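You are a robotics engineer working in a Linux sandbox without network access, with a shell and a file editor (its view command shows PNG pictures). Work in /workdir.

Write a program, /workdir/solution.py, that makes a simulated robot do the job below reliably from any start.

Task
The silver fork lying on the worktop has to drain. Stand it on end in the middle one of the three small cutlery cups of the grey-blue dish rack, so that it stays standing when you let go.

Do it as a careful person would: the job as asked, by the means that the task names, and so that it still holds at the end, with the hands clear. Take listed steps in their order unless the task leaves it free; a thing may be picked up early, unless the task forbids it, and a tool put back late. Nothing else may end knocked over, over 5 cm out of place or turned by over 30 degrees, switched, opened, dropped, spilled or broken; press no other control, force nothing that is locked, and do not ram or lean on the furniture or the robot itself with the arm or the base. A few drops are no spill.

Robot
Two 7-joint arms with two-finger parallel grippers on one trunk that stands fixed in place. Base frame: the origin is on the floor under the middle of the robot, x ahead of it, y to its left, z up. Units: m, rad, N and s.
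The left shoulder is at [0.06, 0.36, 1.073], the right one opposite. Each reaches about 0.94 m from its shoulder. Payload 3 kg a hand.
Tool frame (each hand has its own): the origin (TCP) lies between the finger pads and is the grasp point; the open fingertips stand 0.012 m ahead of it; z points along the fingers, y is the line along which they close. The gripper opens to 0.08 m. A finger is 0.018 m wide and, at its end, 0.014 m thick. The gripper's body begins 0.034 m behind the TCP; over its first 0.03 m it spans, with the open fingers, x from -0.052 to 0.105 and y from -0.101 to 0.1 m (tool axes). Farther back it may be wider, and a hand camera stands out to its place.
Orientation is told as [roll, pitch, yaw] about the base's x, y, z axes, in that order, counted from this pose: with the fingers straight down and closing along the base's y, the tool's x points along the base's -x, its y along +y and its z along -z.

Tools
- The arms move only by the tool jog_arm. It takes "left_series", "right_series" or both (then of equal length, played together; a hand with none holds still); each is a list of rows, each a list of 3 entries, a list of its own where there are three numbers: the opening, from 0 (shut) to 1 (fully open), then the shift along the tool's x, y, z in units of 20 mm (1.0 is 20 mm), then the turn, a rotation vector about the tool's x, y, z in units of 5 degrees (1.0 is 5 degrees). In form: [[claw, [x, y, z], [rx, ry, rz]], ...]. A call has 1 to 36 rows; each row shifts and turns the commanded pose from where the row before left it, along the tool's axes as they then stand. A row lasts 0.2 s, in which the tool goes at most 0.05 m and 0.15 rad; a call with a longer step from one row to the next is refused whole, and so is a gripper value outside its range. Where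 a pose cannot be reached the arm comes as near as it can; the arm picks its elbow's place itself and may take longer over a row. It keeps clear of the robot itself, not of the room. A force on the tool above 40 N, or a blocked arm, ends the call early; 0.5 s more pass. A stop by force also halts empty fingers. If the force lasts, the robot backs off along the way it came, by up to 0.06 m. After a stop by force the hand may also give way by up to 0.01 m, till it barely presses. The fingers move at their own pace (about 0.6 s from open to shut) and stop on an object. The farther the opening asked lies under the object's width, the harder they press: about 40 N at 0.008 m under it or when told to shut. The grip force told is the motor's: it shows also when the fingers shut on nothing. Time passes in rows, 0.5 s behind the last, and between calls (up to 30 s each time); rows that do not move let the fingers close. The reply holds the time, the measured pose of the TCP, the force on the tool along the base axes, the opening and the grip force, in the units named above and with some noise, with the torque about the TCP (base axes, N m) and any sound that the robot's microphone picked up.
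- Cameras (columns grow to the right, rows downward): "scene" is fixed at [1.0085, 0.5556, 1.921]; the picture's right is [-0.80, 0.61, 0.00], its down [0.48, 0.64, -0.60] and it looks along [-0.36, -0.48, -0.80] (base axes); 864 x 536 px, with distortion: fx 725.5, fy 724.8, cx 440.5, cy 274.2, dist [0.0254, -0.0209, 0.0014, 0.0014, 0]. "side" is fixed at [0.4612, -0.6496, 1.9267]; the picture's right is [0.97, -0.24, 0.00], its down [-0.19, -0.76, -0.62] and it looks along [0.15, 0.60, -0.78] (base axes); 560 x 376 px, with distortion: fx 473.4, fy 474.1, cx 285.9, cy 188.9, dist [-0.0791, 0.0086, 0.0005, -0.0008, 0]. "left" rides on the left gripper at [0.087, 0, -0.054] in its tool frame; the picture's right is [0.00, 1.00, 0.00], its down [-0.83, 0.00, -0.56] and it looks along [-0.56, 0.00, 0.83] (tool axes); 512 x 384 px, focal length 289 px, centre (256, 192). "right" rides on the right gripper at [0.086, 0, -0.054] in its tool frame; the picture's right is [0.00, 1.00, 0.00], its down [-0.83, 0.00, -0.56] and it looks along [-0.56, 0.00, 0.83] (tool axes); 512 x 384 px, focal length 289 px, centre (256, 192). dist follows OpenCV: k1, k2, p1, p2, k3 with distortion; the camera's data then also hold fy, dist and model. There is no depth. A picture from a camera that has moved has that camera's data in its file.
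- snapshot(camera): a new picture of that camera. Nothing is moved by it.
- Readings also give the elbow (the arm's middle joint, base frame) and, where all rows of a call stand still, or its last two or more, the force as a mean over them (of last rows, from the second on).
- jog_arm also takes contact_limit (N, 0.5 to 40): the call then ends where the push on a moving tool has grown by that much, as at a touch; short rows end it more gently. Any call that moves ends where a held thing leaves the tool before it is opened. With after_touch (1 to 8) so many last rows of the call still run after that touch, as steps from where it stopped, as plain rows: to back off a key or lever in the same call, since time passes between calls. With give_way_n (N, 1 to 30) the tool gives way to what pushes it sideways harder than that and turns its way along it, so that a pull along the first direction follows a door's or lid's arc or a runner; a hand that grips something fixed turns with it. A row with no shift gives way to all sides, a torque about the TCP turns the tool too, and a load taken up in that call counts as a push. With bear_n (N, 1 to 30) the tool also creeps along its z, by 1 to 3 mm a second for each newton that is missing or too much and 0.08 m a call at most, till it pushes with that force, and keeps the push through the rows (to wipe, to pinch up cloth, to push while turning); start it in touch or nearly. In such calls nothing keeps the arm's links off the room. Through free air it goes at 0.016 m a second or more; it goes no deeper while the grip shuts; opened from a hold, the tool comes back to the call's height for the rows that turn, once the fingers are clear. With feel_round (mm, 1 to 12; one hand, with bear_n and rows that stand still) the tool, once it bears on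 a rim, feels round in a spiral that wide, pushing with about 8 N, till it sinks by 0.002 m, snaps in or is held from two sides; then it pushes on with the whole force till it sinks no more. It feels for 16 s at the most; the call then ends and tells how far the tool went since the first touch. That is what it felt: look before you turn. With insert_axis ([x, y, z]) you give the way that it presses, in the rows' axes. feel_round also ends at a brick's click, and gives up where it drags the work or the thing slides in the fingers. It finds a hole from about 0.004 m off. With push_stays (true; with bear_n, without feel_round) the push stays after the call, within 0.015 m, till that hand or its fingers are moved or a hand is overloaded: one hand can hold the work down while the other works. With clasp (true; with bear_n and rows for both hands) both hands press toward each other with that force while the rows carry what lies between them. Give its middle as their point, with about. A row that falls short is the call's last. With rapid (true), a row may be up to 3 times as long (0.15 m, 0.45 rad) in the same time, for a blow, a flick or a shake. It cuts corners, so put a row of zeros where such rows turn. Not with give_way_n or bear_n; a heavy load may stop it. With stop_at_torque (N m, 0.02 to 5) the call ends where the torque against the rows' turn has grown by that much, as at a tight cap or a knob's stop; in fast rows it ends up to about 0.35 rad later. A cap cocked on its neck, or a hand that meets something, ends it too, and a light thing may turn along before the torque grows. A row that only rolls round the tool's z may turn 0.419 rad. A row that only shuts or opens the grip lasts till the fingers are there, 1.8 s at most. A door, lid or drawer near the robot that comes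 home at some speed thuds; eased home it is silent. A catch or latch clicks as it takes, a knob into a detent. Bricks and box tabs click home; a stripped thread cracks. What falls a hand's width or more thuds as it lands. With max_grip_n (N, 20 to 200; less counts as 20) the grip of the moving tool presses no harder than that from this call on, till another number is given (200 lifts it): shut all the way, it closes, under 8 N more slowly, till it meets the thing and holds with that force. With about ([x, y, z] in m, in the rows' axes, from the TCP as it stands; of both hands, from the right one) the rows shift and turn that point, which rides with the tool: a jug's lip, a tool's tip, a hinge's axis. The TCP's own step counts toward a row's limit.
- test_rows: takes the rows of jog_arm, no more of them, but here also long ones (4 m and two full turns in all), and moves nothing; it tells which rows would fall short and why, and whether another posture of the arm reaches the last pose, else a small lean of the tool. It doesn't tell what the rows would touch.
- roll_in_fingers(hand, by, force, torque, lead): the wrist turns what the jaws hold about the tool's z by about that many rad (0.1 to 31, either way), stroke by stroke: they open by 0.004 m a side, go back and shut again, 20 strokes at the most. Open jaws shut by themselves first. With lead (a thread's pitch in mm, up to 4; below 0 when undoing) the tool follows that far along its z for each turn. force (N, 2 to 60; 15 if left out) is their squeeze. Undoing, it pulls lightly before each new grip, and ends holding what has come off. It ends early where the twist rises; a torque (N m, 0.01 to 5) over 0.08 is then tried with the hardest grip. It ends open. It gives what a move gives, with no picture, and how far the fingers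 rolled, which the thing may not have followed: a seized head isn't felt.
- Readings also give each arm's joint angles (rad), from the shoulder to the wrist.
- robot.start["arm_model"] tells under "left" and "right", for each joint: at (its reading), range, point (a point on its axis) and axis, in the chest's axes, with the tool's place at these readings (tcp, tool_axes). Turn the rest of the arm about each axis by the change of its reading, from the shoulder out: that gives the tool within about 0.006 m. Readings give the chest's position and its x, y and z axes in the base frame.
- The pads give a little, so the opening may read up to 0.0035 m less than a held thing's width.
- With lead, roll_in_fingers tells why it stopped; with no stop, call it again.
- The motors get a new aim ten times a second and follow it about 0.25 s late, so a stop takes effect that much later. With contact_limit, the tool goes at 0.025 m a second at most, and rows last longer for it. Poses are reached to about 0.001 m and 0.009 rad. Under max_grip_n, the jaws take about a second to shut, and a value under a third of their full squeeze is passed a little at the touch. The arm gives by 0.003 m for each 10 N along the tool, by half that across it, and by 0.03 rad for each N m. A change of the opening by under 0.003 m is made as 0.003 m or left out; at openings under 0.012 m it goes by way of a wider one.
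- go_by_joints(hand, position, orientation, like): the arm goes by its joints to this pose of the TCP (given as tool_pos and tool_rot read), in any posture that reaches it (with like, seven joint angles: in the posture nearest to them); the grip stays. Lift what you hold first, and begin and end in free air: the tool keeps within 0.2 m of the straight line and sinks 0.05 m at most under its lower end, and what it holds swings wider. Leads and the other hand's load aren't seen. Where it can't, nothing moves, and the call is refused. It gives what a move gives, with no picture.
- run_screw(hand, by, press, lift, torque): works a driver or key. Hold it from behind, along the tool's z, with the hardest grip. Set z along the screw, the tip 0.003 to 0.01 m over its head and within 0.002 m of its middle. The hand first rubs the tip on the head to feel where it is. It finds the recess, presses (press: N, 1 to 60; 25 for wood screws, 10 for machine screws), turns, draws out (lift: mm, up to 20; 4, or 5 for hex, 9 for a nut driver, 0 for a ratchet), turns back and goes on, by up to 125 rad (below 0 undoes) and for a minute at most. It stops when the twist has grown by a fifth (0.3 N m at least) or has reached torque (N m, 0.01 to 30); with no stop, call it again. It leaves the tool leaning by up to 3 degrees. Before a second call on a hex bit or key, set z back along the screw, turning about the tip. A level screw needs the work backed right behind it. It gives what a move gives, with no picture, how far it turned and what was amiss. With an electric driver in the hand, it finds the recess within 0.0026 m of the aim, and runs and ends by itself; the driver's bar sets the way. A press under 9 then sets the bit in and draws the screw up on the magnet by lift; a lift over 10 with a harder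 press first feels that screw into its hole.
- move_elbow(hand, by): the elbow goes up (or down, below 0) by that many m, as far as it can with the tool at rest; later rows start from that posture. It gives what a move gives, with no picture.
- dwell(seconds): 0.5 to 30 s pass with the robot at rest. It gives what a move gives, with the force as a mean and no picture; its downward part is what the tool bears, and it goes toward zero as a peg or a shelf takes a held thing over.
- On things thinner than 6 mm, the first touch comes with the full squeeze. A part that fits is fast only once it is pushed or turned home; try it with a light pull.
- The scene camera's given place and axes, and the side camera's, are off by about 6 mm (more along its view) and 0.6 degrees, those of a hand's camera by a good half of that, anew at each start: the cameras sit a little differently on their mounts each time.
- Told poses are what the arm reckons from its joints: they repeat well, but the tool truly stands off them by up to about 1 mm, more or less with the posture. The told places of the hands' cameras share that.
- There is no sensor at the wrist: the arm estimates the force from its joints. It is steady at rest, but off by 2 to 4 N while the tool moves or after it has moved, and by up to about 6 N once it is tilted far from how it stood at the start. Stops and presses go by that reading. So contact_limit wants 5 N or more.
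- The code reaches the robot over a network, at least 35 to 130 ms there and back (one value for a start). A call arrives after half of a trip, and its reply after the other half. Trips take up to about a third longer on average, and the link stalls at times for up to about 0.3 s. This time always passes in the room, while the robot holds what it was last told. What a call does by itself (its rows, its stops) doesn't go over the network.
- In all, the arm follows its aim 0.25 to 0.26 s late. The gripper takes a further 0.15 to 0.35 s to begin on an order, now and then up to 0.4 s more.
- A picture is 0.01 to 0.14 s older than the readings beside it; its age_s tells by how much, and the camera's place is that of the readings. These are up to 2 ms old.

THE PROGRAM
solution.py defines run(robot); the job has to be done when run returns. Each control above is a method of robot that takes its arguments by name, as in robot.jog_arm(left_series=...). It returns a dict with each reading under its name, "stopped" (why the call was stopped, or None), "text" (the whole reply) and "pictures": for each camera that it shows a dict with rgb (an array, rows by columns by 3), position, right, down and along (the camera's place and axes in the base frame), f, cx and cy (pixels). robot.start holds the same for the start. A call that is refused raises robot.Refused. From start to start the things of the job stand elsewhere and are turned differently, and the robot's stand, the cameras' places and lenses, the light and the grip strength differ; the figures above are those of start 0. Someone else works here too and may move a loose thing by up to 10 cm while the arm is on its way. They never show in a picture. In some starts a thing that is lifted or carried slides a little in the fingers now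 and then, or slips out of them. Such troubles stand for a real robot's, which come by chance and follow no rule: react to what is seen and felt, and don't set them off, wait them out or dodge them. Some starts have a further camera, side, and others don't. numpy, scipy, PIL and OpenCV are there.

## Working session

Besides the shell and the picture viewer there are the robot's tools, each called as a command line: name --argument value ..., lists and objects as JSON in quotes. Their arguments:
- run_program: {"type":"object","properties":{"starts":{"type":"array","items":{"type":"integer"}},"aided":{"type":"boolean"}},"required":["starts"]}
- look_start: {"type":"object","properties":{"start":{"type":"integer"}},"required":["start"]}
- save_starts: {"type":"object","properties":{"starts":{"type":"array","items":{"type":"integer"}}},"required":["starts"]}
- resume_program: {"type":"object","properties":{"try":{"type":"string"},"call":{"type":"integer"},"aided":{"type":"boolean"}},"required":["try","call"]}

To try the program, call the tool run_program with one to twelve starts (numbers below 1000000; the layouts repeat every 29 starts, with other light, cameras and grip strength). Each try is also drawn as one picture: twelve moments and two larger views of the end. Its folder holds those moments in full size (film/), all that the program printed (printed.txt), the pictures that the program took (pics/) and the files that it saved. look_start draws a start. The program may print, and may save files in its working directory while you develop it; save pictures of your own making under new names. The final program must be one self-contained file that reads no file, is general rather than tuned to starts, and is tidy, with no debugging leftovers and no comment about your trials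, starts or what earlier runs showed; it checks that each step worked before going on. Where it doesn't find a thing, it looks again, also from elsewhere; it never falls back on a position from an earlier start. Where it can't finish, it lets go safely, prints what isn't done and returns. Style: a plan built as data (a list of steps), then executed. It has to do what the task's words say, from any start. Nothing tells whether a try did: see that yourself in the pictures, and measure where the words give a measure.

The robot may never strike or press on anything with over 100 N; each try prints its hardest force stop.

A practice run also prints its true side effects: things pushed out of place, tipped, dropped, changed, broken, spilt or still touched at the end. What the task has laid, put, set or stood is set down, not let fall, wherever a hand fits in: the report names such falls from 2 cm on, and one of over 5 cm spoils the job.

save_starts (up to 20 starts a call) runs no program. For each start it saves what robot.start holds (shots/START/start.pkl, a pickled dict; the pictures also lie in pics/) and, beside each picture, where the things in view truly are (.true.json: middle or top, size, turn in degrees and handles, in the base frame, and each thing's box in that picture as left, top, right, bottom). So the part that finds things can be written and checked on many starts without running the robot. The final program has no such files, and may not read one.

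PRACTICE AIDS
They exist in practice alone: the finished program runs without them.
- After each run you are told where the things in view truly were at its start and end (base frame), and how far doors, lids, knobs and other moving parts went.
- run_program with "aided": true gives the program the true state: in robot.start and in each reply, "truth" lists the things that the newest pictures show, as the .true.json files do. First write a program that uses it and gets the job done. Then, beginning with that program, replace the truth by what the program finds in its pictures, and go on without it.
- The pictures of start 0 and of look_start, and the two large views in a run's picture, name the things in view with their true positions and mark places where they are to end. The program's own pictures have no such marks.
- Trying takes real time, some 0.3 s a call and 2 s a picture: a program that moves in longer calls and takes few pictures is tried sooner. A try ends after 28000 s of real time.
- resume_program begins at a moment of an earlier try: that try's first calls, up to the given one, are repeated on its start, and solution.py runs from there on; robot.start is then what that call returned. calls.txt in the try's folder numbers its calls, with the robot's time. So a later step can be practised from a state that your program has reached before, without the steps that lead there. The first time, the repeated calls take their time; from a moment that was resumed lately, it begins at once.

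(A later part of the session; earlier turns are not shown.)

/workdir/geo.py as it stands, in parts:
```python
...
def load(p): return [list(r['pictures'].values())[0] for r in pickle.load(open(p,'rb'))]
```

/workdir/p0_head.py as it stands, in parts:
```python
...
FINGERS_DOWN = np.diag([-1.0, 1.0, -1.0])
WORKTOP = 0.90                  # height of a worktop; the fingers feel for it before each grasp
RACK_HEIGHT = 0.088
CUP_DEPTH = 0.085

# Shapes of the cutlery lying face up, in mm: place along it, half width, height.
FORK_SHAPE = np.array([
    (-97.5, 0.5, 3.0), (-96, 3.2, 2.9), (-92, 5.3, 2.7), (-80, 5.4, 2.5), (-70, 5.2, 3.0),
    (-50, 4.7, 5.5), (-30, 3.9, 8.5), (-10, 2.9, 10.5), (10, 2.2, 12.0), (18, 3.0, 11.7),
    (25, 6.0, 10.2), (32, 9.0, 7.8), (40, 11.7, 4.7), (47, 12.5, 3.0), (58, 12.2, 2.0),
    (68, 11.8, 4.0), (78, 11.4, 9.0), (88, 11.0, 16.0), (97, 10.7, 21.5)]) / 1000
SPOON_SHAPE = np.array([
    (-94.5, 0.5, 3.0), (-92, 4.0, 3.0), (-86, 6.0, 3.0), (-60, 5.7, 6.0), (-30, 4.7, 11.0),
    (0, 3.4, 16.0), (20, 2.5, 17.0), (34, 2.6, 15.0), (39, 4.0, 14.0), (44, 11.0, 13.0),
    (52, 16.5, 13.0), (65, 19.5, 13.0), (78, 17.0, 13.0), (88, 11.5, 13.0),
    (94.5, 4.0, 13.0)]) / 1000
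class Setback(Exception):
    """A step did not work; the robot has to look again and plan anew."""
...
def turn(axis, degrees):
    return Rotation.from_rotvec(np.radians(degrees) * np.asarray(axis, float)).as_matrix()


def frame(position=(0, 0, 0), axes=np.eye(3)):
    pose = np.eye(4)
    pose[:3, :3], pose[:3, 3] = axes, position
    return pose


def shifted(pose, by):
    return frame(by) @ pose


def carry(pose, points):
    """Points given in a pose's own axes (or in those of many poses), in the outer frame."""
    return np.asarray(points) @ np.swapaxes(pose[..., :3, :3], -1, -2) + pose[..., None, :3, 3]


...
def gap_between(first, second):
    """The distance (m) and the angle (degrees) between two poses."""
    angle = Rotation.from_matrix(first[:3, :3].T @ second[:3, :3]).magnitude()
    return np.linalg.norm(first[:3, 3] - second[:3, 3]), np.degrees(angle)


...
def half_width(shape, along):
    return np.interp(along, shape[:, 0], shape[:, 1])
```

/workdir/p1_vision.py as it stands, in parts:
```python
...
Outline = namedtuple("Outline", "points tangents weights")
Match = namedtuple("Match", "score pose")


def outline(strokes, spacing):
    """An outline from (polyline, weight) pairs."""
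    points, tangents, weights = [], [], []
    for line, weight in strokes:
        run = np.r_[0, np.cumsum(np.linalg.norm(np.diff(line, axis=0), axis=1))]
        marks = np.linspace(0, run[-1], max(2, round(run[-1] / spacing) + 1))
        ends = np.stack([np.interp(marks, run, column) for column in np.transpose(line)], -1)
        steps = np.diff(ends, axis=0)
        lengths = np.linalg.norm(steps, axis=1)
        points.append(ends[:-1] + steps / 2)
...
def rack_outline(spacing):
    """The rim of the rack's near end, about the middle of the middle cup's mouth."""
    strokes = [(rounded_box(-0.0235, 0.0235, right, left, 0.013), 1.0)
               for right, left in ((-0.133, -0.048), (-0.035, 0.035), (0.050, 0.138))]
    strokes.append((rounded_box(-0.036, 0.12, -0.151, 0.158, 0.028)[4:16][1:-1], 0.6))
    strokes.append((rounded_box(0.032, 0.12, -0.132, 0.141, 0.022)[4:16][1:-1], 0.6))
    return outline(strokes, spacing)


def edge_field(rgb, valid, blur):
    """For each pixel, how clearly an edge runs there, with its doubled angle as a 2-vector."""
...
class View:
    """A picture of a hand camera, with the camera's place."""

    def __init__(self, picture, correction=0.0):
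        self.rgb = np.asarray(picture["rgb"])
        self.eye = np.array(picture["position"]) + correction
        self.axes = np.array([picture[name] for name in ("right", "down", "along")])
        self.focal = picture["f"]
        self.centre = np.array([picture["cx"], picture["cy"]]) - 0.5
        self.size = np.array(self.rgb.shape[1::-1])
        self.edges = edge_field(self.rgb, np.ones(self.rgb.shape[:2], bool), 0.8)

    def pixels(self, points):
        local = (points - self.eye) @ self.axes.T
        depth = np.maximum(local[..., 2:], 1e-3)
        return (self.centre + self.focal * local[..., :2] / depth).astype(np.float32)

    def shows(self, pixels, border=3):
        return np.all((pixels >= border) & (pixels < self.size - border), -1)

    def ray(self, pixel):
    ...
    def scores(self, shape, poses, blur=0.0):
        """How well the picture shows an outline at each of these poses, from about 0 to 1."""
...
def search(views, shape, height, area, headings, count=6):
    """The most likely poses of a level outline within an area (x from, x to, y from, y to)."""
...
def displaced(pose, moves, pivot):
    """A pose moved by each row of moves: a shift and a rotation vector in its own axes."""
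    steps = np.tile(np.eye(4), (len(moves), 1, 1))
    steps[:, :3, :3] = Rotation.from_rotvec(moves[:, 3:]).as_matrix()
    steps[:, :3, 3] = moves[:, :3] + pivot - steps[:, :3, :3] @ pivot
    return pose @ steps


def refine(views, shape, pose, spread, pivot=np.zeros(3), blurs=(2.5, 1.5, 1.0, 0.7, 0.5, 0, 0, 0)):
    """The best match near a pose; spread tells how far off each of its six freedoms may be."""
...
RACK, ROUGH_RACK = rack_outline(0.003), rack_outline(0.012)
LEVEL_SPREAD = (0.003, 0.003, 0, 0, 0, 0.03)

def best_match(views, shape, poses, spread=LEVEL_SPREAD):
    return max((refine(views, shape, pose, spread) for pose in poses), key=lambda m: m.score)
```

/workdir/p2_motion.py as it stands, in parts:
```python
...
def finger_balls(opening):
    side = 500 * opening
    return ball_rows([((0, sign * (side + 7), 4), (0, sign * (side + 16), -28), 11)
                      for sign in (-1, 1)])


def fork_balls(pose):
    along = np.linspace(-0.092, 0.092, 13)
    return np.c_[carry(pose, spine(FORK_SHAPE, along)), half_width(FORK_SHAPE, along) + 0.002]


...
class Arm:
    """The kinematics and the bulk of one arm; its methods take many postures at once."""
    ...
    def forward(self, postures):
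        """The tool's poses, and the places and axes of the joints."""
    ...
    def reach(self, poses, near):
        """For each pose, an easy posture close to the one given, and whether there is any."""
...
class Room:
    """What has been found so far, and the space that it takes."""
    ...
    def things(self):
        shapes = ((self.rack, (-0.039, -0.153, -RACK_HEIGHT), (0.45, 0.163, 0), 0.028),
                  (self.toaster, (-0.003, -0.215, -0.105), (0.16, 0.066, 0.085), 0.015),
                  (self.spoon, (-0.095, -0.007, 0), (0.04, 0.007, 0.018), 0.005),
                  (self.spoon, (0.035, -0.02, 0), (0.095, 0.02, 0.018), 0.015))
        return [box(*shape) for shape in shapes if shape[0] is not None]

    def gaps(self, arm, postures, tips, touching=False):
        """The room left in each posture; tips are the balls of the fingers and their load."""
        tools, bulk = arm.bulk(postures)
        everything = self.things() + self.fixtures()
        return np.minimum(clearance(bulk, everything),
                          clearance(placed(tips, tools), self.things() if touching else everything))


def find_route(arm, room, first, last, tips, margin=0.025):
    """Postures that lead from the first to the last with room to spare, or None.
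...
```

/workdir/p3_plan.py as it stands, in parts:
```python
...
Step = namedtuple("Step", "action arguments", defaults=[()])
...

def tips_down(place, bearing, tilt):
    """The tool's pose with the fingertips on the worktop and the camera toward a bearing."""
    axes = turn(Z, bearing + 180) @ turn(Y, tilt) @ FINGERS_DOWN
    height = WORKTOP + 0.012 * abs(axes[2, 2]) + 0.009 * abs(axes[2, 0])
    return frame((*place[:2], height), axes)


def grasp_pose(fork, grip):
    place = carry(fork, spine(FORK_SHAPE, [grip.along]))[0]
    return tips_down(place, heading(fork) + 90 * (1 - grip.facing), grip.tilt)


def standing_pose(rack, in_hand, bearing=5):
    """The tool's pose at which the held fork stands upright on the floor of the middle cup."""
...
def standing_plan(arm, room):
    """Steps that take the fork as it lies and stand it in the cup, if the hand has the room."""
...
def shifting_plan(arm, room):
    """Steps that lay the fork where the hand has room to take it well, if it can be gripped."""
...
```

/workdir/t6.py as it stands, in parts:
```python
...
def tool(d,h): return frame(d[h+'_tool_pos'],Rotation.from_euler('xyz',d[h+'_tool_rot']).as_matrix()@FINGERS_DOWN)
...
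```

```bash
cd /workdir && cat > p4_job.py <<'EOF'


# ---------------------------------------------------------------- doing

def camera_over(place, bearing, dip):
    """The tool's pose that has its camera at a place, looking along a bearing and dip down."""
    axes = turn(Z, bearing) @ turn(Y, dip - 56) @ FINGERS_DOWN
    return frame(np.asarray(place) - axes @ CAMERA_MOUNT, axes)


class Job:
    """The robot, what it knows, and the actions that steps can name."""

    def __init__(self, robot):
        self.robot, self.readings = robot, robot.start
        self.arms = {hand: Arm(robot.start, hand) for hand in HANDS}
        self.mount_errors = {hand: mount_error(robot.start["pictures"][hand], self.pose(hand))
                             for hand in HANDS}
        self.room = Room()
        self.opening = FULL_OPENING
        self.grip = self.in_hand = None
        self.done = False

    def execute(self, plan):
        for action, arguments in plan:
            getattr(self, action)(*arguments)

    # Readings and plain moves.

    def pose(self, hand="right"):
        axes = Rotation.from_euler("xyz", self.readings[hand + "_tool_rot"]).as_matrix()
        return frame(self.readings[hand + "_tool_pos"], axes @ FINGERS_DOWN)

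    def posture(self, hand="right"):
        return np.array(self.readings[hand + "_joint angles"])

    def width(self, hand="right"):
        return self.readings[hand + "_gripper_width"]

    def command(self, control, **arguments):
        """Make a call, see that the fork is still held, and tell whether the call was stopped."""
        try:
            self.readings = control(**arguments)
        except self.robot.Refused as refusal:
            raise Setback(f"a move was refused ({refusal})") from None
        if self.in_hand is not None and self.width() < EMPTY:
            self.in_hand = None
            raise Setback("the fork slipped out of the fingers")
        return bool(self.readings["stopped"])

    def slide(self, goal, stride=0.025, **guards):
        """Move the right tool in a straight line; tell whether something stopped it."""
        way = np.linalg.inv(self.pose()) @ goal
        twist = Rotation.from_matrix(way[:3, :3]).as_rotvec()
        count = max(np.linalg.norm(way[:3, 3]) / stride, np.linalg.norm(twist) / 0.08)
        count = min(int(count) + 1, 36)
        rows = [[self.opening / FULL_OPENING,
                 (Rotation.from_rotvec(-twist * k / count).apply(way[:3, 3]) / count / 0.02).tolist(),
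                 (np.degrees(twist) / count / 5).tolist()] for k in range(count)]
        return self.command(self.robot.jog_arm, right_series=rows, **guards)

    def open_to(self, opening):
        self.opening = opening
        self.command(self.robot.jog_arm,
                     right_series=[[opening / FULL_OPENING, [0, 0, 0], [0, 0, 0]]] * 3)

    def rise(self, height):
        self.slide(shifted(self.pose(), height * Z), 0.015)

    def tips(self, hand="right"):
        fingers = finger_balls(self.width(hand))
        loaded = hand == "right" and self.in_hand is not None
        return np.vstack([fingers, fork_balls(self.in_hand)]) if loaded else fingers

    def travel(self, hand, posture):
        arm = self.arms[hand]
        route = find_route(arm, self.room, self.posture(hand), posture, self.tips(hand))
        if route is None:
            raise Setback("there is no free way for the arm")
        for stop, pose in zip(route, arm.forward(route)[0]):
            angles = Rotation.from_matrix(pose[:3, :3] @ FINGERS_DOWN).as_euler("xyz")
            self.command(self.robot.go_by_joints, hand=hand, position=pose[:3, 3].tolist(),
                         orientation=angles.tolist(), like=stop.tolist())
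            if gap_between(self.pose(hand), pose)[0] > 0.02:
                raise Setback("the arm did not get where it was sent")

    def move_to(self, hand, pose):
        postures, reached = self.arms[hand].reach(pose[None], self.posture(hand))
        if not reached[0]:
            raise Setback("a pose is out of reach")
        self.travel(hand, postures[0])

    def look(self, hand):
        picture = self.robot.snapshot(camera=hand)["pictures"][hand]
        return View(picture, self.pose(hand), self.width(hand), self.mount_errors[hand])

    # Finding things.

    def find_rack(self):
        views = []
        for place in RACK_LOOKS:
            self.move_to("left", camera_over(place, 0, 56))
            views = views[-1:] + [self.look("left")]
            match = match_rack(views[-1:])
            if match.score > 0.58:
                self.room.rack = match.pose
                return
        raise Setback("the dish rack was not found")

    def watch_cup(self):
        self.move_to("left", camera_over(self.room.rack[:3, 3] + (-0.13, 0.23, 0.19), -60, 28))
        self.look("left")

    def survey(self):
        for offset, bearing, dip in WORKTOP_LOOKS:
            self.move_to("right", camera_over(self.room.rack[:3, 3] + offset, bearing, dip))
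            self.look("right")

    def track_fork(self):
        self.look("right")

    def track_in_hand(self):
        self.look("right"), self.look("left")

    # Taking the fork and laying it down.

    def close_in(self, grip, height):
        self.track_fork()
        if self.slide(shifted(grasp_pose(self.room.fork, grip), height * Z), contact_limit=8):
            raise Setback("the hand met something on its way down")

    def feel_for_worktop(self):
        here = self.pose()
        goal = shifted(here, (fingertip_level(here[:3, :3]) - here[2, 3]) * Z)
        self.slide(shifted(goal, -0.003 * Z), 0.001, contact_limit=5)
        if self.pose()[2, 3] > goal[2, 3] + 0.0025:
            raise Setback("the fingers came down on something")
        self.slide(shifted(goal, 0.0008 * Z))

    def take_hold(self, grip):
        self.track_fork()
        self.open_to(0)
        if abs(self.width() - 2 * half_width(FORK_SHAPE, grip.along)) > 0.005:
            raise Setback("the fingers did not close on the fork")
        self.grip = grip
        self.in_hand = np.linalg.inv(self.pose()) @ self.room.fork
        self.in_hand[1, 3] = 0

    def lay_down(self):
        here = self.pose()
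        goal = shifted(here, (fingertip_level(here[:3, :3]) + 0.001 - here[2, 3]) * Z)
        self.slide(goal, 0.004, contact_limit=6)

    def let_go(self):
        self.in_hand = None
        self.open_to(min(self.width() + 0.024, FULL_OPENING))

    # Standing it in the cup.

    def over_cup(self):
        return shifted(standing_pose(self.room.rack, self.in_hand), (CUP_DEPTH + 0.025) * Z)

    def carry_to_cup(self):
        self.track_fork()
        self.move_to("right", self.over_cup())

    def aim_at_cup(self):
        self.track_in_hand()
        self.slide(self.over_cup())

    def lower_into_cup(self):
        goal = standing_pose(self.room.rack, self.in_hand)
        if not self.slide(shifted(goal, 0.06 * Z), 0.005, contact_limit=6):
            self.track_in_hand()
            if not self.slide(shifted(goal, 0.008 * Z), 0.005, contact_limit=6):
                self.slide(shifted(goal, -0.004 * Z), 0.001, contact_limit=5)
        self.track_in_hand()
        if self.pose()[2, 3] > goal[2, 3] + 0.015:
            raise Setback("the fork caught before it reached the cup's floor")

    def withdraw(self):
        self.track_in_hand()
        self.slide(self.pose() @ frame(-0.09 * Z), 0.015)

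    def check_standing(self):
        self.track_in_hand()
        self.done = True

    def recover(self):
        pass


def run(robot):
    job = Job(robot)
    job.execute([Step("find_rack"), Step("watch_cup")])
    for _ in range(4):
        try:
            job.execute([Step("survey")])
            arm = job.arms["right"]
            job.execute(standing_plan(arm, job.room) or shifting_plan(arm, job.room) or [])
        except Setback as setback:
            print(setback)
            job.look("right"), job.look("left")
            if job.in_hand is not None:
                return
            job.open_to(0.04)
            job.rise(0.06)
        if job.done:
            return
EOF
python - <<'EOF'
import re
p=open('/workdir/p0_head.py').read()
p=p.replace('''CUP_DEPTH = 0.085
''','''CUP_DEPTH = 0.085
HANDS = ("left", "right")
CAMERA_MOUNT = np.array([0.0866, 0.0, -0.053])
FULL_OPENING = 0.08
EMPTY = 0.0025                  # shut fingers that read less than this hold nothing

# Places from which the left camera looks for the rack, tried in turn.
RACK_LOOKS = ((0.52, 0.20, 1.28), (0.47, 0.10, 1.30), (0.50, 0.32, 1.30), (0.58, 0.18, 1.33))
# Views of the worktop for the right camera: place from the middle cup, bearing and dip.
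WORKTOP_LOOKS = (((-0.20, -0.33, 0.26), 0, 44), ((-0.06, -0.31, 0.26), 0, 70),
                 ((-0.10, -0.42, 0.22), 35, 56))
''')
open('/workdir/p0_head.py','w').write(p)
p=open('/workdir/p1_vision.py').read()
old=p[p.index('    def __init__(self, picture, correction=0.0):'):p.index('    def pixels(self, points):')]
new='''    def __init__(self, picture, tool, opening=None, error=np.zeros(3)):
        self.rgb = np.asarray(picture["rgb"])
        self.eye = np.array(picture["position"]) - tool[:3, :3] @ error
        self.axes = np.array([picture[name] for name in ("right", "down", "along")])
        self.focal = picture["f"]
        self.centre = np.array([picture["cx"], picture["cy"]]) - 0.5
        self.free = np.pad(np.ones(np.array(self.rgb.shape[:2]) - 6, np.uint8), 3)
        for side in (Y, -Y) if opening is not None else ():
            for part in FINGER_PARTS:
                self.hide(carry(tool, part * (X + side + Z) + side * opening / 2))
        self.edges = edge_field(self.rgb, self.free > 0, 0.8)

    def hide(self, corners):
        """Leave out what a convex body with these corners covers."""
        cv2.fillConvexPoly(self.free, cv2.convexHull(self.pixels(corners).astype(np.int32)), 0)

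'''
p=p.replace(old,new)
p=p.replace('''    def shows(self, pixels, border=3):
        return np.all((pixels >= border) & (pixels < self.size - border), -1)
''','''    def shows(self, pixels):
        return cv2.remap(self.free, pixels, None, cv2.INTER_NEAREST) > 0
''')
p=p.replace('''((-0.133, -0.048), (-0.035, 0.035), (0.050, 0.138))''','''((-0.133, -0.048), (-0.035, 0.035), (0.050, 0.138))''')
p=p.replace('''LEVEL_SPREAD = (0.003''','''FINGERS = outline([(np.array(edge) * (1, sign, 1) / 1000, 1.0)
                   for edge in FINGER_EDGES for sign in (-1, 1)], 0.0015)
LEVEL_SPREAD = (0.003''')
p=p.replace('''Match = namedtuple("Match", "score pose")
''','''Match = namedtuple("Match", "score pose")

# The edges of a fully open finger that its hand's camera sees, in mm in the tool frame.
FINGER_EDGES = (
    ((9, 40, 2.4), (9, 40, -4.7), (9, 48.9, -4.7), (9, 48.9, 10.3)),
    ((9, 40, 10.3), (9, 53.7, 10.3), (9, 53.9, -4.7), (9.5, 62.1, -15)),
    ((9, 40, -4.7), (-9, 40, -4.7), (-9, 48.5, -4.7), (-9.5, 52.2, -13.2)),
    ((9.5, 56.3, -18.6), (9, 47.6, -5.2), (-9, 48.5, -4.7)))
# The corners of a shut finger's tip and of its shank, with a little to spare.
FINGER_PARTS = [np.array([(x, y, z) for x in (-10, 10) for y, z in section]) / 1000 for section in (
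    ((-1, 12), (15, 12), (15, -5), (-1, -5)), ((7, -4), (15, -4), (30, -26), (18, -26)))]
''')
p+='''

def mount_error(picture, tool):
    """How far a camera's told place is off, in tool axes, as its own open fingers show it."""
    view = View(picture, tool)
    grid = np.array(list(itertools.product(np.linspace(-0.012, 0.012, 17), repeat=3)))
    poses = displaced(tool, np.c_[grid, 0 * grid], np.zeros(3))
    rough = poses[view.scores(FINGERS, poses, 1.5).argmax()]
    match = refine([view], FINGERS, rough, (0.001,) * 3 + (0,) * 3, blurs=(1, 0.5, 0, 0, 0))
    return (np.linalg.inv(tool) @ match.pose)[:3, 3] * (match.score > 0.45)


def match_rack(views):
    guesses = search(views, ROUGH_RACK, WORKTOP + RACK_HEIGHT, (0.5, 0.95, -0.1, 0.45),
                     range(-20, 21, 2), 3)
    return best_match(views, RACK, guesses)
'''
open('/workdir/p1_vision.py','w').write(p)
p=open('/workdir/p3_plan.py').read()
p=p.replace('''def tips_down(place, bearing, tilt):
    """The tool's pose with the fingertips on the worktop and the camera toward a bearing."""
    axes = turn(Z, bearing + 180) @ turn(Y, tilt) @ FINGERS_DOWN
    height = WORKTOP + 0.012 * abs(axes[2, 2]) + 0.009 * abs(axes[2, 0])
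    return frame((*place[:2], height), axes)
''','''def fingertip_level(axes):
    """The height of the TCP at which the fingertips touch the worktop."""
    return WORKTOP + 0.012 * abs(axes[2, 2]) + 0.009 * abs(axes[2, 0])


def tips_down(place, bearing, tilt):
    """The tool's pose with the fingertips on the worktop and the camera toward a bearing."""
    axes = turn(Z, bearing + 180) @ turn(Y, tilt) @ FINGERS_DOWN
    return frame((*place[:2], fingertip_level(axes)), axes)
''')
open('/workdir/p3_plan.py','w').write(p)
EOF
cat > dev_log.py <<'EOF'


# ======== development hooks
import pickle, time
LOG = []
def _fork(r):
    return next((t for t in r.get('truth', []) if t['name'] == 'fork'), None)
_cmd, _look, _run = Job.command, Job.look, run
def _execute(self, plan):
    for action, arguments in plan:
        self.action = action
        print('STEP', action, [np.round(a, 2).tolist() if isinstance(a, np.ndarray) and a.ndim == 1 else a for a in arguments if not (isinstance(a, np.ndarray) and a.ndim > 1)])
        getattr(self, action)(*arguments)
def _command(self, control, **kw):
    try:
        return _cmd(self, control, **kw)
    finally:
        r = self.readings; h = kw.get('hand', 'right')
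        print('   t=%.1f' % r['t'], 'go' if 'like' in kw else 'jog', h[0], r[h + '_tool_pos'], r[h + '_tool_rot'], 'q', np.round(r[h + '_joint angles'], 2).tolist(), 'dq %.2f' % np.abs(np.array(kw['like']) - r[h + '_joint angles']).max() if 'like' in kw else '', 'F', r[h + '_wrist_force'], 'w', r[h + '_gripper_width'], r['stopped'] or '', [k for k in ('sound',) if k in r and r[k]] and r['sound'] or '')
def _look2(self, hand):
    r = self.robot.snapshot(camera=hand); pic = r['pictures'][hand]
    self.truth = r.get('truth', [])
    LOG.append(dict(hand=hand, action=getattr(self, 'action', ''), picture=pic, tool=self.pose(hand), width=self.width(hand), error=self.mount_errors[hand], truth=self.truth, right=self.pose(), right_width=self.width(), in_hand=self.in_hand, room=dict(vars(self.room))))
    f = _fork(r)
    print('   look', len(LOG) - 1, hand, f and {k: f[k] for k in f if k in ('centre', 'yaw', 'tilt', 'foot_top_z')})
    return View(pic, self.pose(hand), self.width(hand), self.mount_errors[hand])
Job.execute, Job.command, Job.look = _execute, _command, _look2
def run(robot):
    try:
        _run(robot)
    finally:
        pickle.dump(LOG, open('log.pkl', 'wb'))
EOF
cat > dev_truth.py <<'EOF'
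def _true_fork(self):
    f = next((t for t in self.truth if t['name'] == 'fork'), None)
    if f: return frame((*f['centre'][:2], WORKTOP), turn(Z, f['yaw']))
_survey = Job.survey
def _survey2(self):
    c = self.room.rack[:3, 3] * (1, 1, 0)
    self.room.toaster = frame(c + [.156, -.447, 1.005]); self.room.spoon = frame(c + [.022, -.476, .9])
    _survey(self); self.room.fork = _true_fork(self)
    print([t for t in self.truth if t['name'] == 'fork'])
def _track2(self):
    self.look('right'); f = _true_fork(self)
    if self.in_hand is None and f is not None:
        d, a = gap_between(f, self.room.fork); self.room.fork = f
        if d > .012 or a > 8: raise Setback('the fork has moved')
Job.survey, Job.track_fork = _survey2, _track2
EOF
cat > mk.sh <<'EOF'
#!/bin/bash
cd /workdir; cat p0_head.py p1_vision.py p2_motion.py p3_plan.py p4_job.py "$@" > solution.py; python -c "import ast;ast.parse(open('solution.py').read())"
EOF
chmod +x mk.sh; ./mk.sh dev_log.py dev_truth.py; python -c "
exec(open('/workdir/solution.py').read())
import pickle
d=pickle.load(open('/workdir/shots/4/start.pkl','rb'))
class R: start=d
j=Job(R);print(j.mount_errors)
for c in ([.648,.126,.988],[.748,.226,.988],[.648,.226,.988],[.748,.126,.988]):
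  c=np.array(c)
  for h,P in [('left',camera_over(p,0,56)) for p in RACK_LOOKS[:1]]+[('left',camera_over(c+(-0.13, 0.23, 0.19), -60, 28))]+[('right',camera_over(c+o,b,dp)) for o,b,dp in WORKTOP_LOOKS]:
    q,ok=j.arms[h].reach(P[None],j.posture(h));j.room.rack=frame(c);print(h,P[:3,3].round(2),q.round(2),ok,j.room.gaps(j.arms[h],q,finger_balls(.08)).round(3))
"
```

```text
{'left': array([ 0.00367082, -0.00221354, -0.00115132]), 'right': array([-0.00080203, -0.00081166, -0.00021873])}
left [0.61 0.2  1.23] [[ 0.28  0.03  0.    1.63 -0.    1.48  0.28]] [ True] [0.141]
left [0.57 0.27 1.17] [[ 0.23 -0.3  -0.14  2.23  0.44  0.96 -1.17]] [ True] [0.17]
right [ 0.54 -0.2   1.21] [[ 0.19 -0.29  0.12  2.07 -0.03  1.16  0.32]] [ True] [0.225]
right [ 0.66 -0.18  1.18] [[ 0.27  0.4  -0.01  1.21  0.07  1.76  0.27]] [ True] [0.028]
right [ 0.62 -0.24  1.16] [[ 0.21  0.03 -0.01  1.82  0.    1.3  -0.41]] [ True] [0.129]
left [0.61 0.2  1.23] [[ 0.28  0.03  0.    1.63 -0.    1.48  0.28]] [ True] [0.241]
left [0.67 0.37 1.17] [[ 0.02  0.03 -0.15  1.86  0.51  1.11 -1.38]] [ True] [0.17]
right [ 0.64 -0.1   1.21] [[ 0.36  0.12  0.08  1.6  -0.11  1.23  0.47]] [ True] [0.225]
right [ 0.76 -0.08  1.18] [[ 0.29  0.82  0.15  0.6  -0.02  1.89  0.41]] [False] [0.086]
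right [ 0.72 -0.14  1.16] [[ 0.28  0.46  0.05  1.21 -0.02  1.47 -0.28]] [ True] [0.129]
left [0.61 0.2  1.23] [[ 0.28  0.03  0.    1.63 -0.    1.48  0.28]] [ True] [0.141]
left [0.57 0.37 1.17] [[ 0.15 -0.29 -0.28  2.2   0.43  1.06 -1.35]] [ True] [0.17]
right [ 0.54 -0.1   1.21] [[ 0.31 -0.17  0.19  1.94 -0.07  1.18  0.52]] [ True] [0.225]
right [ 0.66 -0.08  1.18] [[0.36 0.57 0.07 0.95 0.06 1.84 0.43]] [ True] [0.028]
right [ 0.62 -0.14  1.16] [[ 0.33  0.12  0.04  1.71 -0.01  1.32 -0.24]] [ True] [0.129]
left [0.61 0.2  1.23] [[ 0.28  0.03  0.    1.63 -0.    1.48  0.28]] [ True] [0.241]
left [0.67 0.27 1.17] [[ 0.13  0.01 -0.08  1.9   0.48  1.01 -1.21]] [ True] [0.17]
right [ 0.64 -0.2   1.21] [[ 0.27  0.    0.01  1.75 -0.06  1.18  0.29]] [ True] [0.225]
right [ 0.76 -0.18  1.18] [[0.19 0.74 0.09 0.7  0.   1.88 0.26]] [False] [0.068]
right [ 0.72 -0.24  1.16] [[ 0.22  0.36 -0.06  1.36  0.02  1.42 -0.45]] [ True] [0.129]
```

```bash
cd /workdir && sed -i 's/((-0.06, -0.31, 0.26), 0, 70)/((-0.11, -0.31, 0.20), 0, 62)/' p0_head.py && ./mk.sh dev_log.py dev_truth.py
```

```text
(no output)
```

run_program --starts '[4,13,2]' --aided true

```text
start 4: the program ran to its end; ended at 47 s after 44 calls; force stops 0; side effects: none; picture: runs/008_start4/film.png
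truly, at the start (base frame, m): fork middle [0.704, -0.139, 0.911], turned 103.0 degrees; second cutlery cup top [0.698, 0.176, 0.903], turned -90.0 degrees; spoon middle [0.72, -0.3, 0.909], turned 0.0 degrees; toaster middle [0.932, -0.345, 0.993], turned -90.0 degrees; dish rack middle [0.904, 0.182, 0.943], turned -90.0 degrees; toaster lever middle [0.932, -0.396, 1.011], slid to -0.0 (shut 0.0, open 0.056); waste knob middle [0.699, 0.501, 0.91], turned to 70.0 degrees (shut 0.0, open 70.0)
truly, at the end (base frame, m): fork middle [0.718, 0.18, 0.996], turned -174.0 degrees; second cutlery cup top [0.698, 0.177, 0.903], turned -90.0 degrees; dish rack middle [0.904, 0.182, 0.943], turned -90.0 degrees; waste knob middle [0.699, 0.501, 0.91], turned to 70.0 degrees (shut 0.0, open 70.0)
truly, parts that move: toaster lever slides from 0 (shut) to 56 (open) mm: -0 at the start, -0 to -0 on the way, -0 at the end; waste knob turns from 0 (shut) to 70 (open) degrees: 70 at the start, 70 to 70 on the way, 70 at the end; right pan cupboard door turns from 0 (shut) to 88 (open) degrees: 0 at the start, 0 to 0 on the way, 0 at the end
.02 F [0.6, -2.2, 0.5] w 0.0083  
   t=32.2 go r [0.6782, 0.0902, 1.1728] [0.196, -0.698, -0.438] q [0.99, 0.43, -0.34, 1.44, -0.51, 0.85, 1.33] dq 0.00 F [0.2, -3.3, -1.5] w 0.0083  
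   t=33.4 go r [0.6931, 0.1768, 1.1396] [0.0, -1.047, 0.087] q [1.07, 0.61, -0.43, 1.38, -0.88, 0.5, 1.36] dq 0.01 F [-0.3, -1.9, -0.6] w 0.0083  
STEP aim_at_cup []
   look 9 right {'centre': [0.697, 0.177, 1.109], 'yaw': 32.0, 'tilt': 90, 'foot_top_z': [1.011, 1.207]}
   look 10 left {'centre': [0.697, 0.177, 1.109], 'yaw': 38.0, 'tilt': 90, 'foot_top_z': [1.012, 1.207]}
   t=34.4 jog r [0.693, 0.1767, 1.1409] [0.001, -1.045, 0.084] q [1.06, 0.61, -0.43, 1.38, -0.87, 0.5, 1.36]  F [-0.1, -2.0, -0.8] w 0.0083  
STEP lower_into_cup []
   t=37.2 jog r [0.6935, 0.1768, 1.09] [0.002, -1.047, 0.086] q [1.09, 0.66, -0.47, 1.41, -0.94, 0.44, 1.48]  F [0.3, -1.3, 1.6] w 0.0083  
   look 11 right {'centre': [0.698, 0.177, 1.059], 'yaw': 39.0, 'tilt': 90, 'foot_top_z': [0.962, 1.157]}
   look 12 left {'centre': [0.698, 0.177, 1.059], 'yaw': 40.0, 'tilt': 90, 'foot_top_z': [0.962, 1.157]}
   t=40.2 jog r [0.6927, 0.1758, 1.0381] [0.002, -1.047, 0.084] q [1.11, 0.74, -0.52, 1.43, -1.0, 0.38, 1.6]  F [-0.7, -2.2, 1.3] w 0.0083  
   t=43.1 jog r [0.693, 0.1771, 1.0317] [-0.007, -1.052, 0.101] q [1.12, 0.75, -0.53, 1.43, -1.01, 0.36, 1.62]  F [-0.7, -2.0, 2.1] w 0.0083 stopped in row 11 (right hand): the force on the tool changed by as much as was asked; the commanded pose now lies on the row's line, as far along as the tool got 
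   look 13 right {'centre': [0.697, 0.177, 1.001], 'yaw': -13.0, 'tilt': 90, 'foot_top_z': [0.903, 1.099]}
   look 14 left {'centre': [0.697, 0.177, 1.001], 'yaw': -13.0, 'tilt': 90, 'foot_top_z': [0.903, 1.099]}
STEP let_go []
   t=45.1 jog r [0.693, 0.177, 1.0316] [-0.007, -1.052, 0.101] q [1.12, 0.75, -0.53, 1.43, -1.01, 0.36, 1.62]  F [-0.7, -2.1, 1.6] w 0.0323  
STEP withdraw []
   look 15 right {'centre': [0.718, 0.18, 0.996], 'yaw': -174.0, 'tilt': 76, 'foot_top_z': [0.899, 1.094]}
   look 16 left {'centre': [0.718, 0.18, 0.996], 'yaw': -174.0, 'tilt': 76, 'foot_top_z': [0.899, 1.094]}
   t=47.1 jog r [0.6155, 0.1702, 1.0761] [-0.018, -1.051, 0.103] q [1.3, 0.51, -0.59, 1.68, -1.13, 0.46, 1.71]  F [1.2, -0.7, 0.3] w 0.0323  
STEP check_standing []
   look 17 right {'centre': [0.718, 0.18, 0.996], 'yaw': -174.0, 'tilt': 76, 'foot_top_z': [0.899, 1.094]}
   look 18 left {'centre': [0.718, 0.18, 0.996], 'yaw': -174.0, 'tilt': 76, 'foot_top_z': [0.899, 1.094]}

start 13: the program ran to its end; ended at 78 s after 65 calls; force stops 0; side effects: none; picture: runs/008_start13/film.png
truly, at the start (base frame, m): fork middle [0.732, -0.185, 0.911], turned 12.0 degrees; second cutlery cup top [0.698, 0.176, 0.903], turned -90.0 degrees; dish rack middle [0.904, 0.181, 0.943], turned -90.0 degrees; spoon middle [0.72, -0.3, 0.909], turned 0.0 degrees; waste knob middle [0.699, 0.501, 0.91], turned to 70.0 degrees (shut 0.0, open 70.0)
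truly, at the end (base frame, m): fork middle [0.718, 0.176, 0.996], turned 180.0 degrees; second cutlery cup top [0.698, 0.176, 0.903], turned -90.0 degrees; dish rack middle [0.904, 0.181, 0.943], turned -90.0 degrees; waste knob middle [0.699, 0.501, 0.91], turned to 70.0 degrees (shut 0.0, open 70.0)
truly, parts that move: waste knob turns from 0 (shut) to 70 (open) degrees: 70 at the start, 70 to 70 on the way, 70 at the end
] dq 0.03 F [-2.4, 0.2, 0.4] w 0.0081  
   t=61.9 go r [0.6963, 0.1209, 1.1476] [-0.642, -0.712, 0.89] q [0.89, 0.47, -0.24, 1.49, -0.83, 0.58, 0.65] dq 0.02 F [-3.4, -0.5, -0.4] w 0.0081  
   t=63.7 go r [0.6935, 0.1755, 1.1395] [-0.024, -1.047, 0.115] q [1.06, 0.61, -0.43, 1.38, -0.88, 0.5, 1.35] dq 0.01 F [-1.9, 0.5, -0.5] w 0.0081  
STEP aim_at_cup []
   look 15 right {'centre': [0.7, 0.176, 1.111], 'yaw': 5.0, 'tilt': 93, 'foot_top_z': [1.013, 1.209]}
   look 16 left {'centre': [0.7, 0.176, 1.111], 'yaw': 4.0, 'tilt': 93, 'foot_top_z': [1.013, 1.209]}
   t=64.8 jog r [0.6933, 0.1751, 1.1398] [-0.005, -1.046, 0.089] q [1.06, 0.61, -0.43, 1.38, -0.88, 0.5, 1.36]  F [-1.3, 0.4, -0.3] w 0.0081  
STEP lower_into_cup []
   t=67.6 jog r [0.6936, 0.1747, 1.0888] [-0.023, -1.049, 0.112] q [1.09, 0.66, -0.47, 1.42, -0.95, 0.43, 1.48]  F [-2.4, 1.0, 0.7] w 0.0081  
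   look 17 right {'centre': [0.701, 0.175, 1.061], 'yaw': 4.0, 'tilt': 93, 'foot_top_z': [0.963, 1.159]}
   look 18 left {'centre': [0.701, 0.175, 1.061], 'yaw': 4.0, 'tilt': 93, 'foot_top_z': [0.963, 1.159]}
   t=70.7 jog r [0.6935, 0.1754, 1.0386] [-0.023, -1.049, 0.113] q [1.11, 0.74, -0.52, 1.43, -1.01, 0.38, 1.59]  F [-2.4, 1.6, -0.7] w 0.0081  
   t=73.9 jog r [0.6937, 0.1752, 1.0296] [-0.016, -1.054, 0.1] q [1.12, 0.75, -0.53, 1.43, -1.02, 0.37, 1.63]  F [-3.4, 2.2, 2.1] w 0.0081 stopped in row 13 (right hand): the force on the tool changed by as much as was asked; the commanded pose now lies on the row's line, as far along as the tool got 
   look 19 right {'centre': [0.701, 0.176, 1.001], 'yaw': 5.0, 'tilt': 93, 'foot_top_z': [0.903, 1.099]}
   look 20 left {'centre': [0.701, 0.176, 1.001], 'yaw': 6.0, 'tilt': 93, 'foot_top_z': [0.903, 1.099]}
STEP let_go []
   t=75.8 jog r [0.6937, 0.1751, 1.0296] [-0.016, -1.054, 0.1] q [1.12, 0.75, -0.53, 1.43, -1.02, 0.37, 1.63]  F [-3.5, 1.9, 1.4] w 0.0321  
STEP withdraw []
   look 21 right {'centre': [0.718, 0.176, 0.996], 'yaw': 180.0, 'tilt': 76, 'foot_top_z': [0.899, 1.093]}
   look 22 left {'centre': [0.718, 0.176, 0.996], 'yaw': 180.0, 'tilt': 76, 'foot_top_z': [0.899, 1.093]}
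   t=77.8 jog r [0.6169, 0.1683, 1.0738] [-0.016, -1.054, 0.1] q [1.3, 0.51, -0.59, 1.69, -1.14, 0.45, 1.72]  F [-1.5, 1.5, -0.9] w 0.0321  
STEP check_standing []
   look 23 right {'centre': [0.718, 0.176, 0.996], 'yaw': 180.0, 'tilt': 76, 'foot_top_z': [0.899, 1.093]}
   look 24 left {'centre': [0.718, 0.176, 0.996], 'yaw': 180.0, 'tilt': 76, 'foot_top_z': [0.899, 1.093]}

start 2: the program ran to its end; ended at 67 s after 66 calls; force stops 0; side effects: none; picture: runs/008_start2/film.png
truly, at the start (base frame, m): fork middle [0.666, -0.216, 0.911], turned 176.0 degrees; second cutlery cup top [0.698, 0.176, 0.903], turned -90.0 degrees; spoon middle [0.72, -0.3, 0.909], turned 0.0 degrees; waste knob middle [0.699, 0.501, 0.91], turned to 70.0 degrees (shut 0.0, open 70.0); dish rack middle [0.904, 0.181, 0.943], turned -90.0 degrees; toaster middle [0.932, -0.345, 0.993], turned -90.0 degrees
truly, at the end (base frame, m): fork middle [0.718, 0.18, 0.996], turned 179.0 degrees; second cutlery cup top [0.698, 0.176, 0.903], turned -90.0 degrees; dish rack middle [0.904, 0.181, 0.943], turned -90.0 degrees; waste knob middle [0.699, 0.501, 0.91], turned to 70.0 degrees (shut 0.0, open 70.0)
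truly, parts that move: waste knob turns from 0 (shut) to 70 (open) degrees: 70 at the start, 70 to 70 on the way, 70 at the end; right pan cupboard door turns from 0 (shut) to 88 (open) degrees: 0 at the start, 0 to 0 on the way, 0 at the end
4, -0.18, 1.42, 0.68] dq 0.01 F [-2.0, -1.7, -1.4] w 0.0081  
   t=50.8 go r [0.6788, -0.0204, 1.1247] [-0.328, -0.501, -0.147] q [0.87, 0.42, -0.29, 1.46, -0.5, 1.19, 1.01] dq 0.03 F [-2.3, -1.3, -0.3] w 0.0081  
   t=52.0 go r [0.6764, 0.0792, 1.1724] [-0.237, -0.899, -0.012] q [1.13, 0.44, -0.47, 1.48, -0.77, 0.89, 1.26] dq 0.03 F [-2.2, -0.8, -0.9] w 0.0075  
   t=53.4 go r [0.6943, 0.1788, 1.139] [0.0, -1.169, 0.084] q [1.22, 0.67, -0.66, 1.4, -0.96, 0.41, 1.54] dq 0.00 F [-2.1, 1.8, 0.9] w 0.0075  
STEP aim_at_cup []
   look 18 right {'centre': [0.701, 0.179, 1.115], 'yaw': 8.0, 'tilt': 93, 'foot_top_z': [1.017, 1.213]}
   look 19 left {'centre': [0.701, 0.179, 1.115], 'yaw': 9.0, 'tilt': 93, 'foot_top_z': [1.017, 1.213]}
   t=54.3 jog r [0.6952, 0.1788, 1.1401] [0.0, -1.178, 0.084] q [1.22, 0.67, -0.67, 1.4, -0.97, 0.4, 1.56]  F [-2.9, 1.5, -0.3] w 0.0075  
STEP lower_into_cup []
   t=57.0 jog r [0.6955, 0.1778, 1.0904] [-0.014, -1.173, 0.089] q [1.25, 0.74, -0.7, 1.42, -1.02, 0.37, 1.67]  F [-1.6, 1.0, 0.1] w 0.0075  
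   look 20 right {'centre': [0.702, 0.178, 1.066], 'yaw': 2.0, 'tilt': 93, 'foot_top_z': [0.968, 1.164]}
   look 21 left {'centre': [0.702, 0.178, 1.066], 'yaw': 2.0, 'tilt': 93, 'foot_top_z': [0.968, 1.164]}
   t=59.9 jog r [0.6939, 0.1781, 1.0381] [-0.014, -1.173, 0.09] q [1.27, 0.82, -0.75, 1.43, -1.08, 0.32, 1.8]  F [-2.4, 2.1, 0.2] w 0.0075  
   t=63.1 jog r [0.6948, 0.1786, 1.0268] [0.007, -1.171, 0.079] q [1.27, 0.84, -0.76, 1.43, -1.09, 0.3, 1.84]  F [-3.1, 1.4, -0.1] w 0.0075  
   look 22 right {'centre': [0.702, 0.179, 1.003], 'yaw': 15.0, 'tilt': 92, 'foot_top_z': [0.905, 1.1]}
   look 23 left {'centre': [0.702, 0.179, 1.003], 'yaw': 15.0, 'tilt': 92, 'foot_top_z': [0.905, 1.1]}
STEP let_go []
   t=64.8 jog r [0.6948, 0.1786, 1.0269] [0.009, -1.171, 0.077] q [1.27, 0.84, -0.76, 1.43, -1.09, 0.3, 1.84]  F [-2.8, 1.3, 0.4] w 0.0315  
STEP withdraw []
   look 24 right {'centre': [0.718, 0.18, 0.996], 'yaw': 179.0, 'tilt': 76, 'foot_top_z': [0.899, 1.093]}
   look 25 left {'centre': [0.718, 0.18, 0.996], 'yaw': 179.0, 'tilt': 76, 'foot_top_z': [0.899, 1.093]}
   t=66.7 jog r [0.6127, 0.171, 1.0615] [0.009, -1.171, 0.077] q [1.53, 0.63, -0.87, 1.71, -1.23, 0.36, 1.95]  F [-2.3, 2.4, 0.7] w 0.0315  
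STEP check_standing []
   look 26 right {'centre': [0.718, 0.18, 0.996], 'yaw': 179.0, 'tilt': 76, 'foot_top_z': [0.899, 1.093]}
   look 27 left {'centre': [0.718, 0.18, 0.996], 'yaw': 179.0, 'tilt': 76, 'foot_top_z': [0.899, 1.093]}
```

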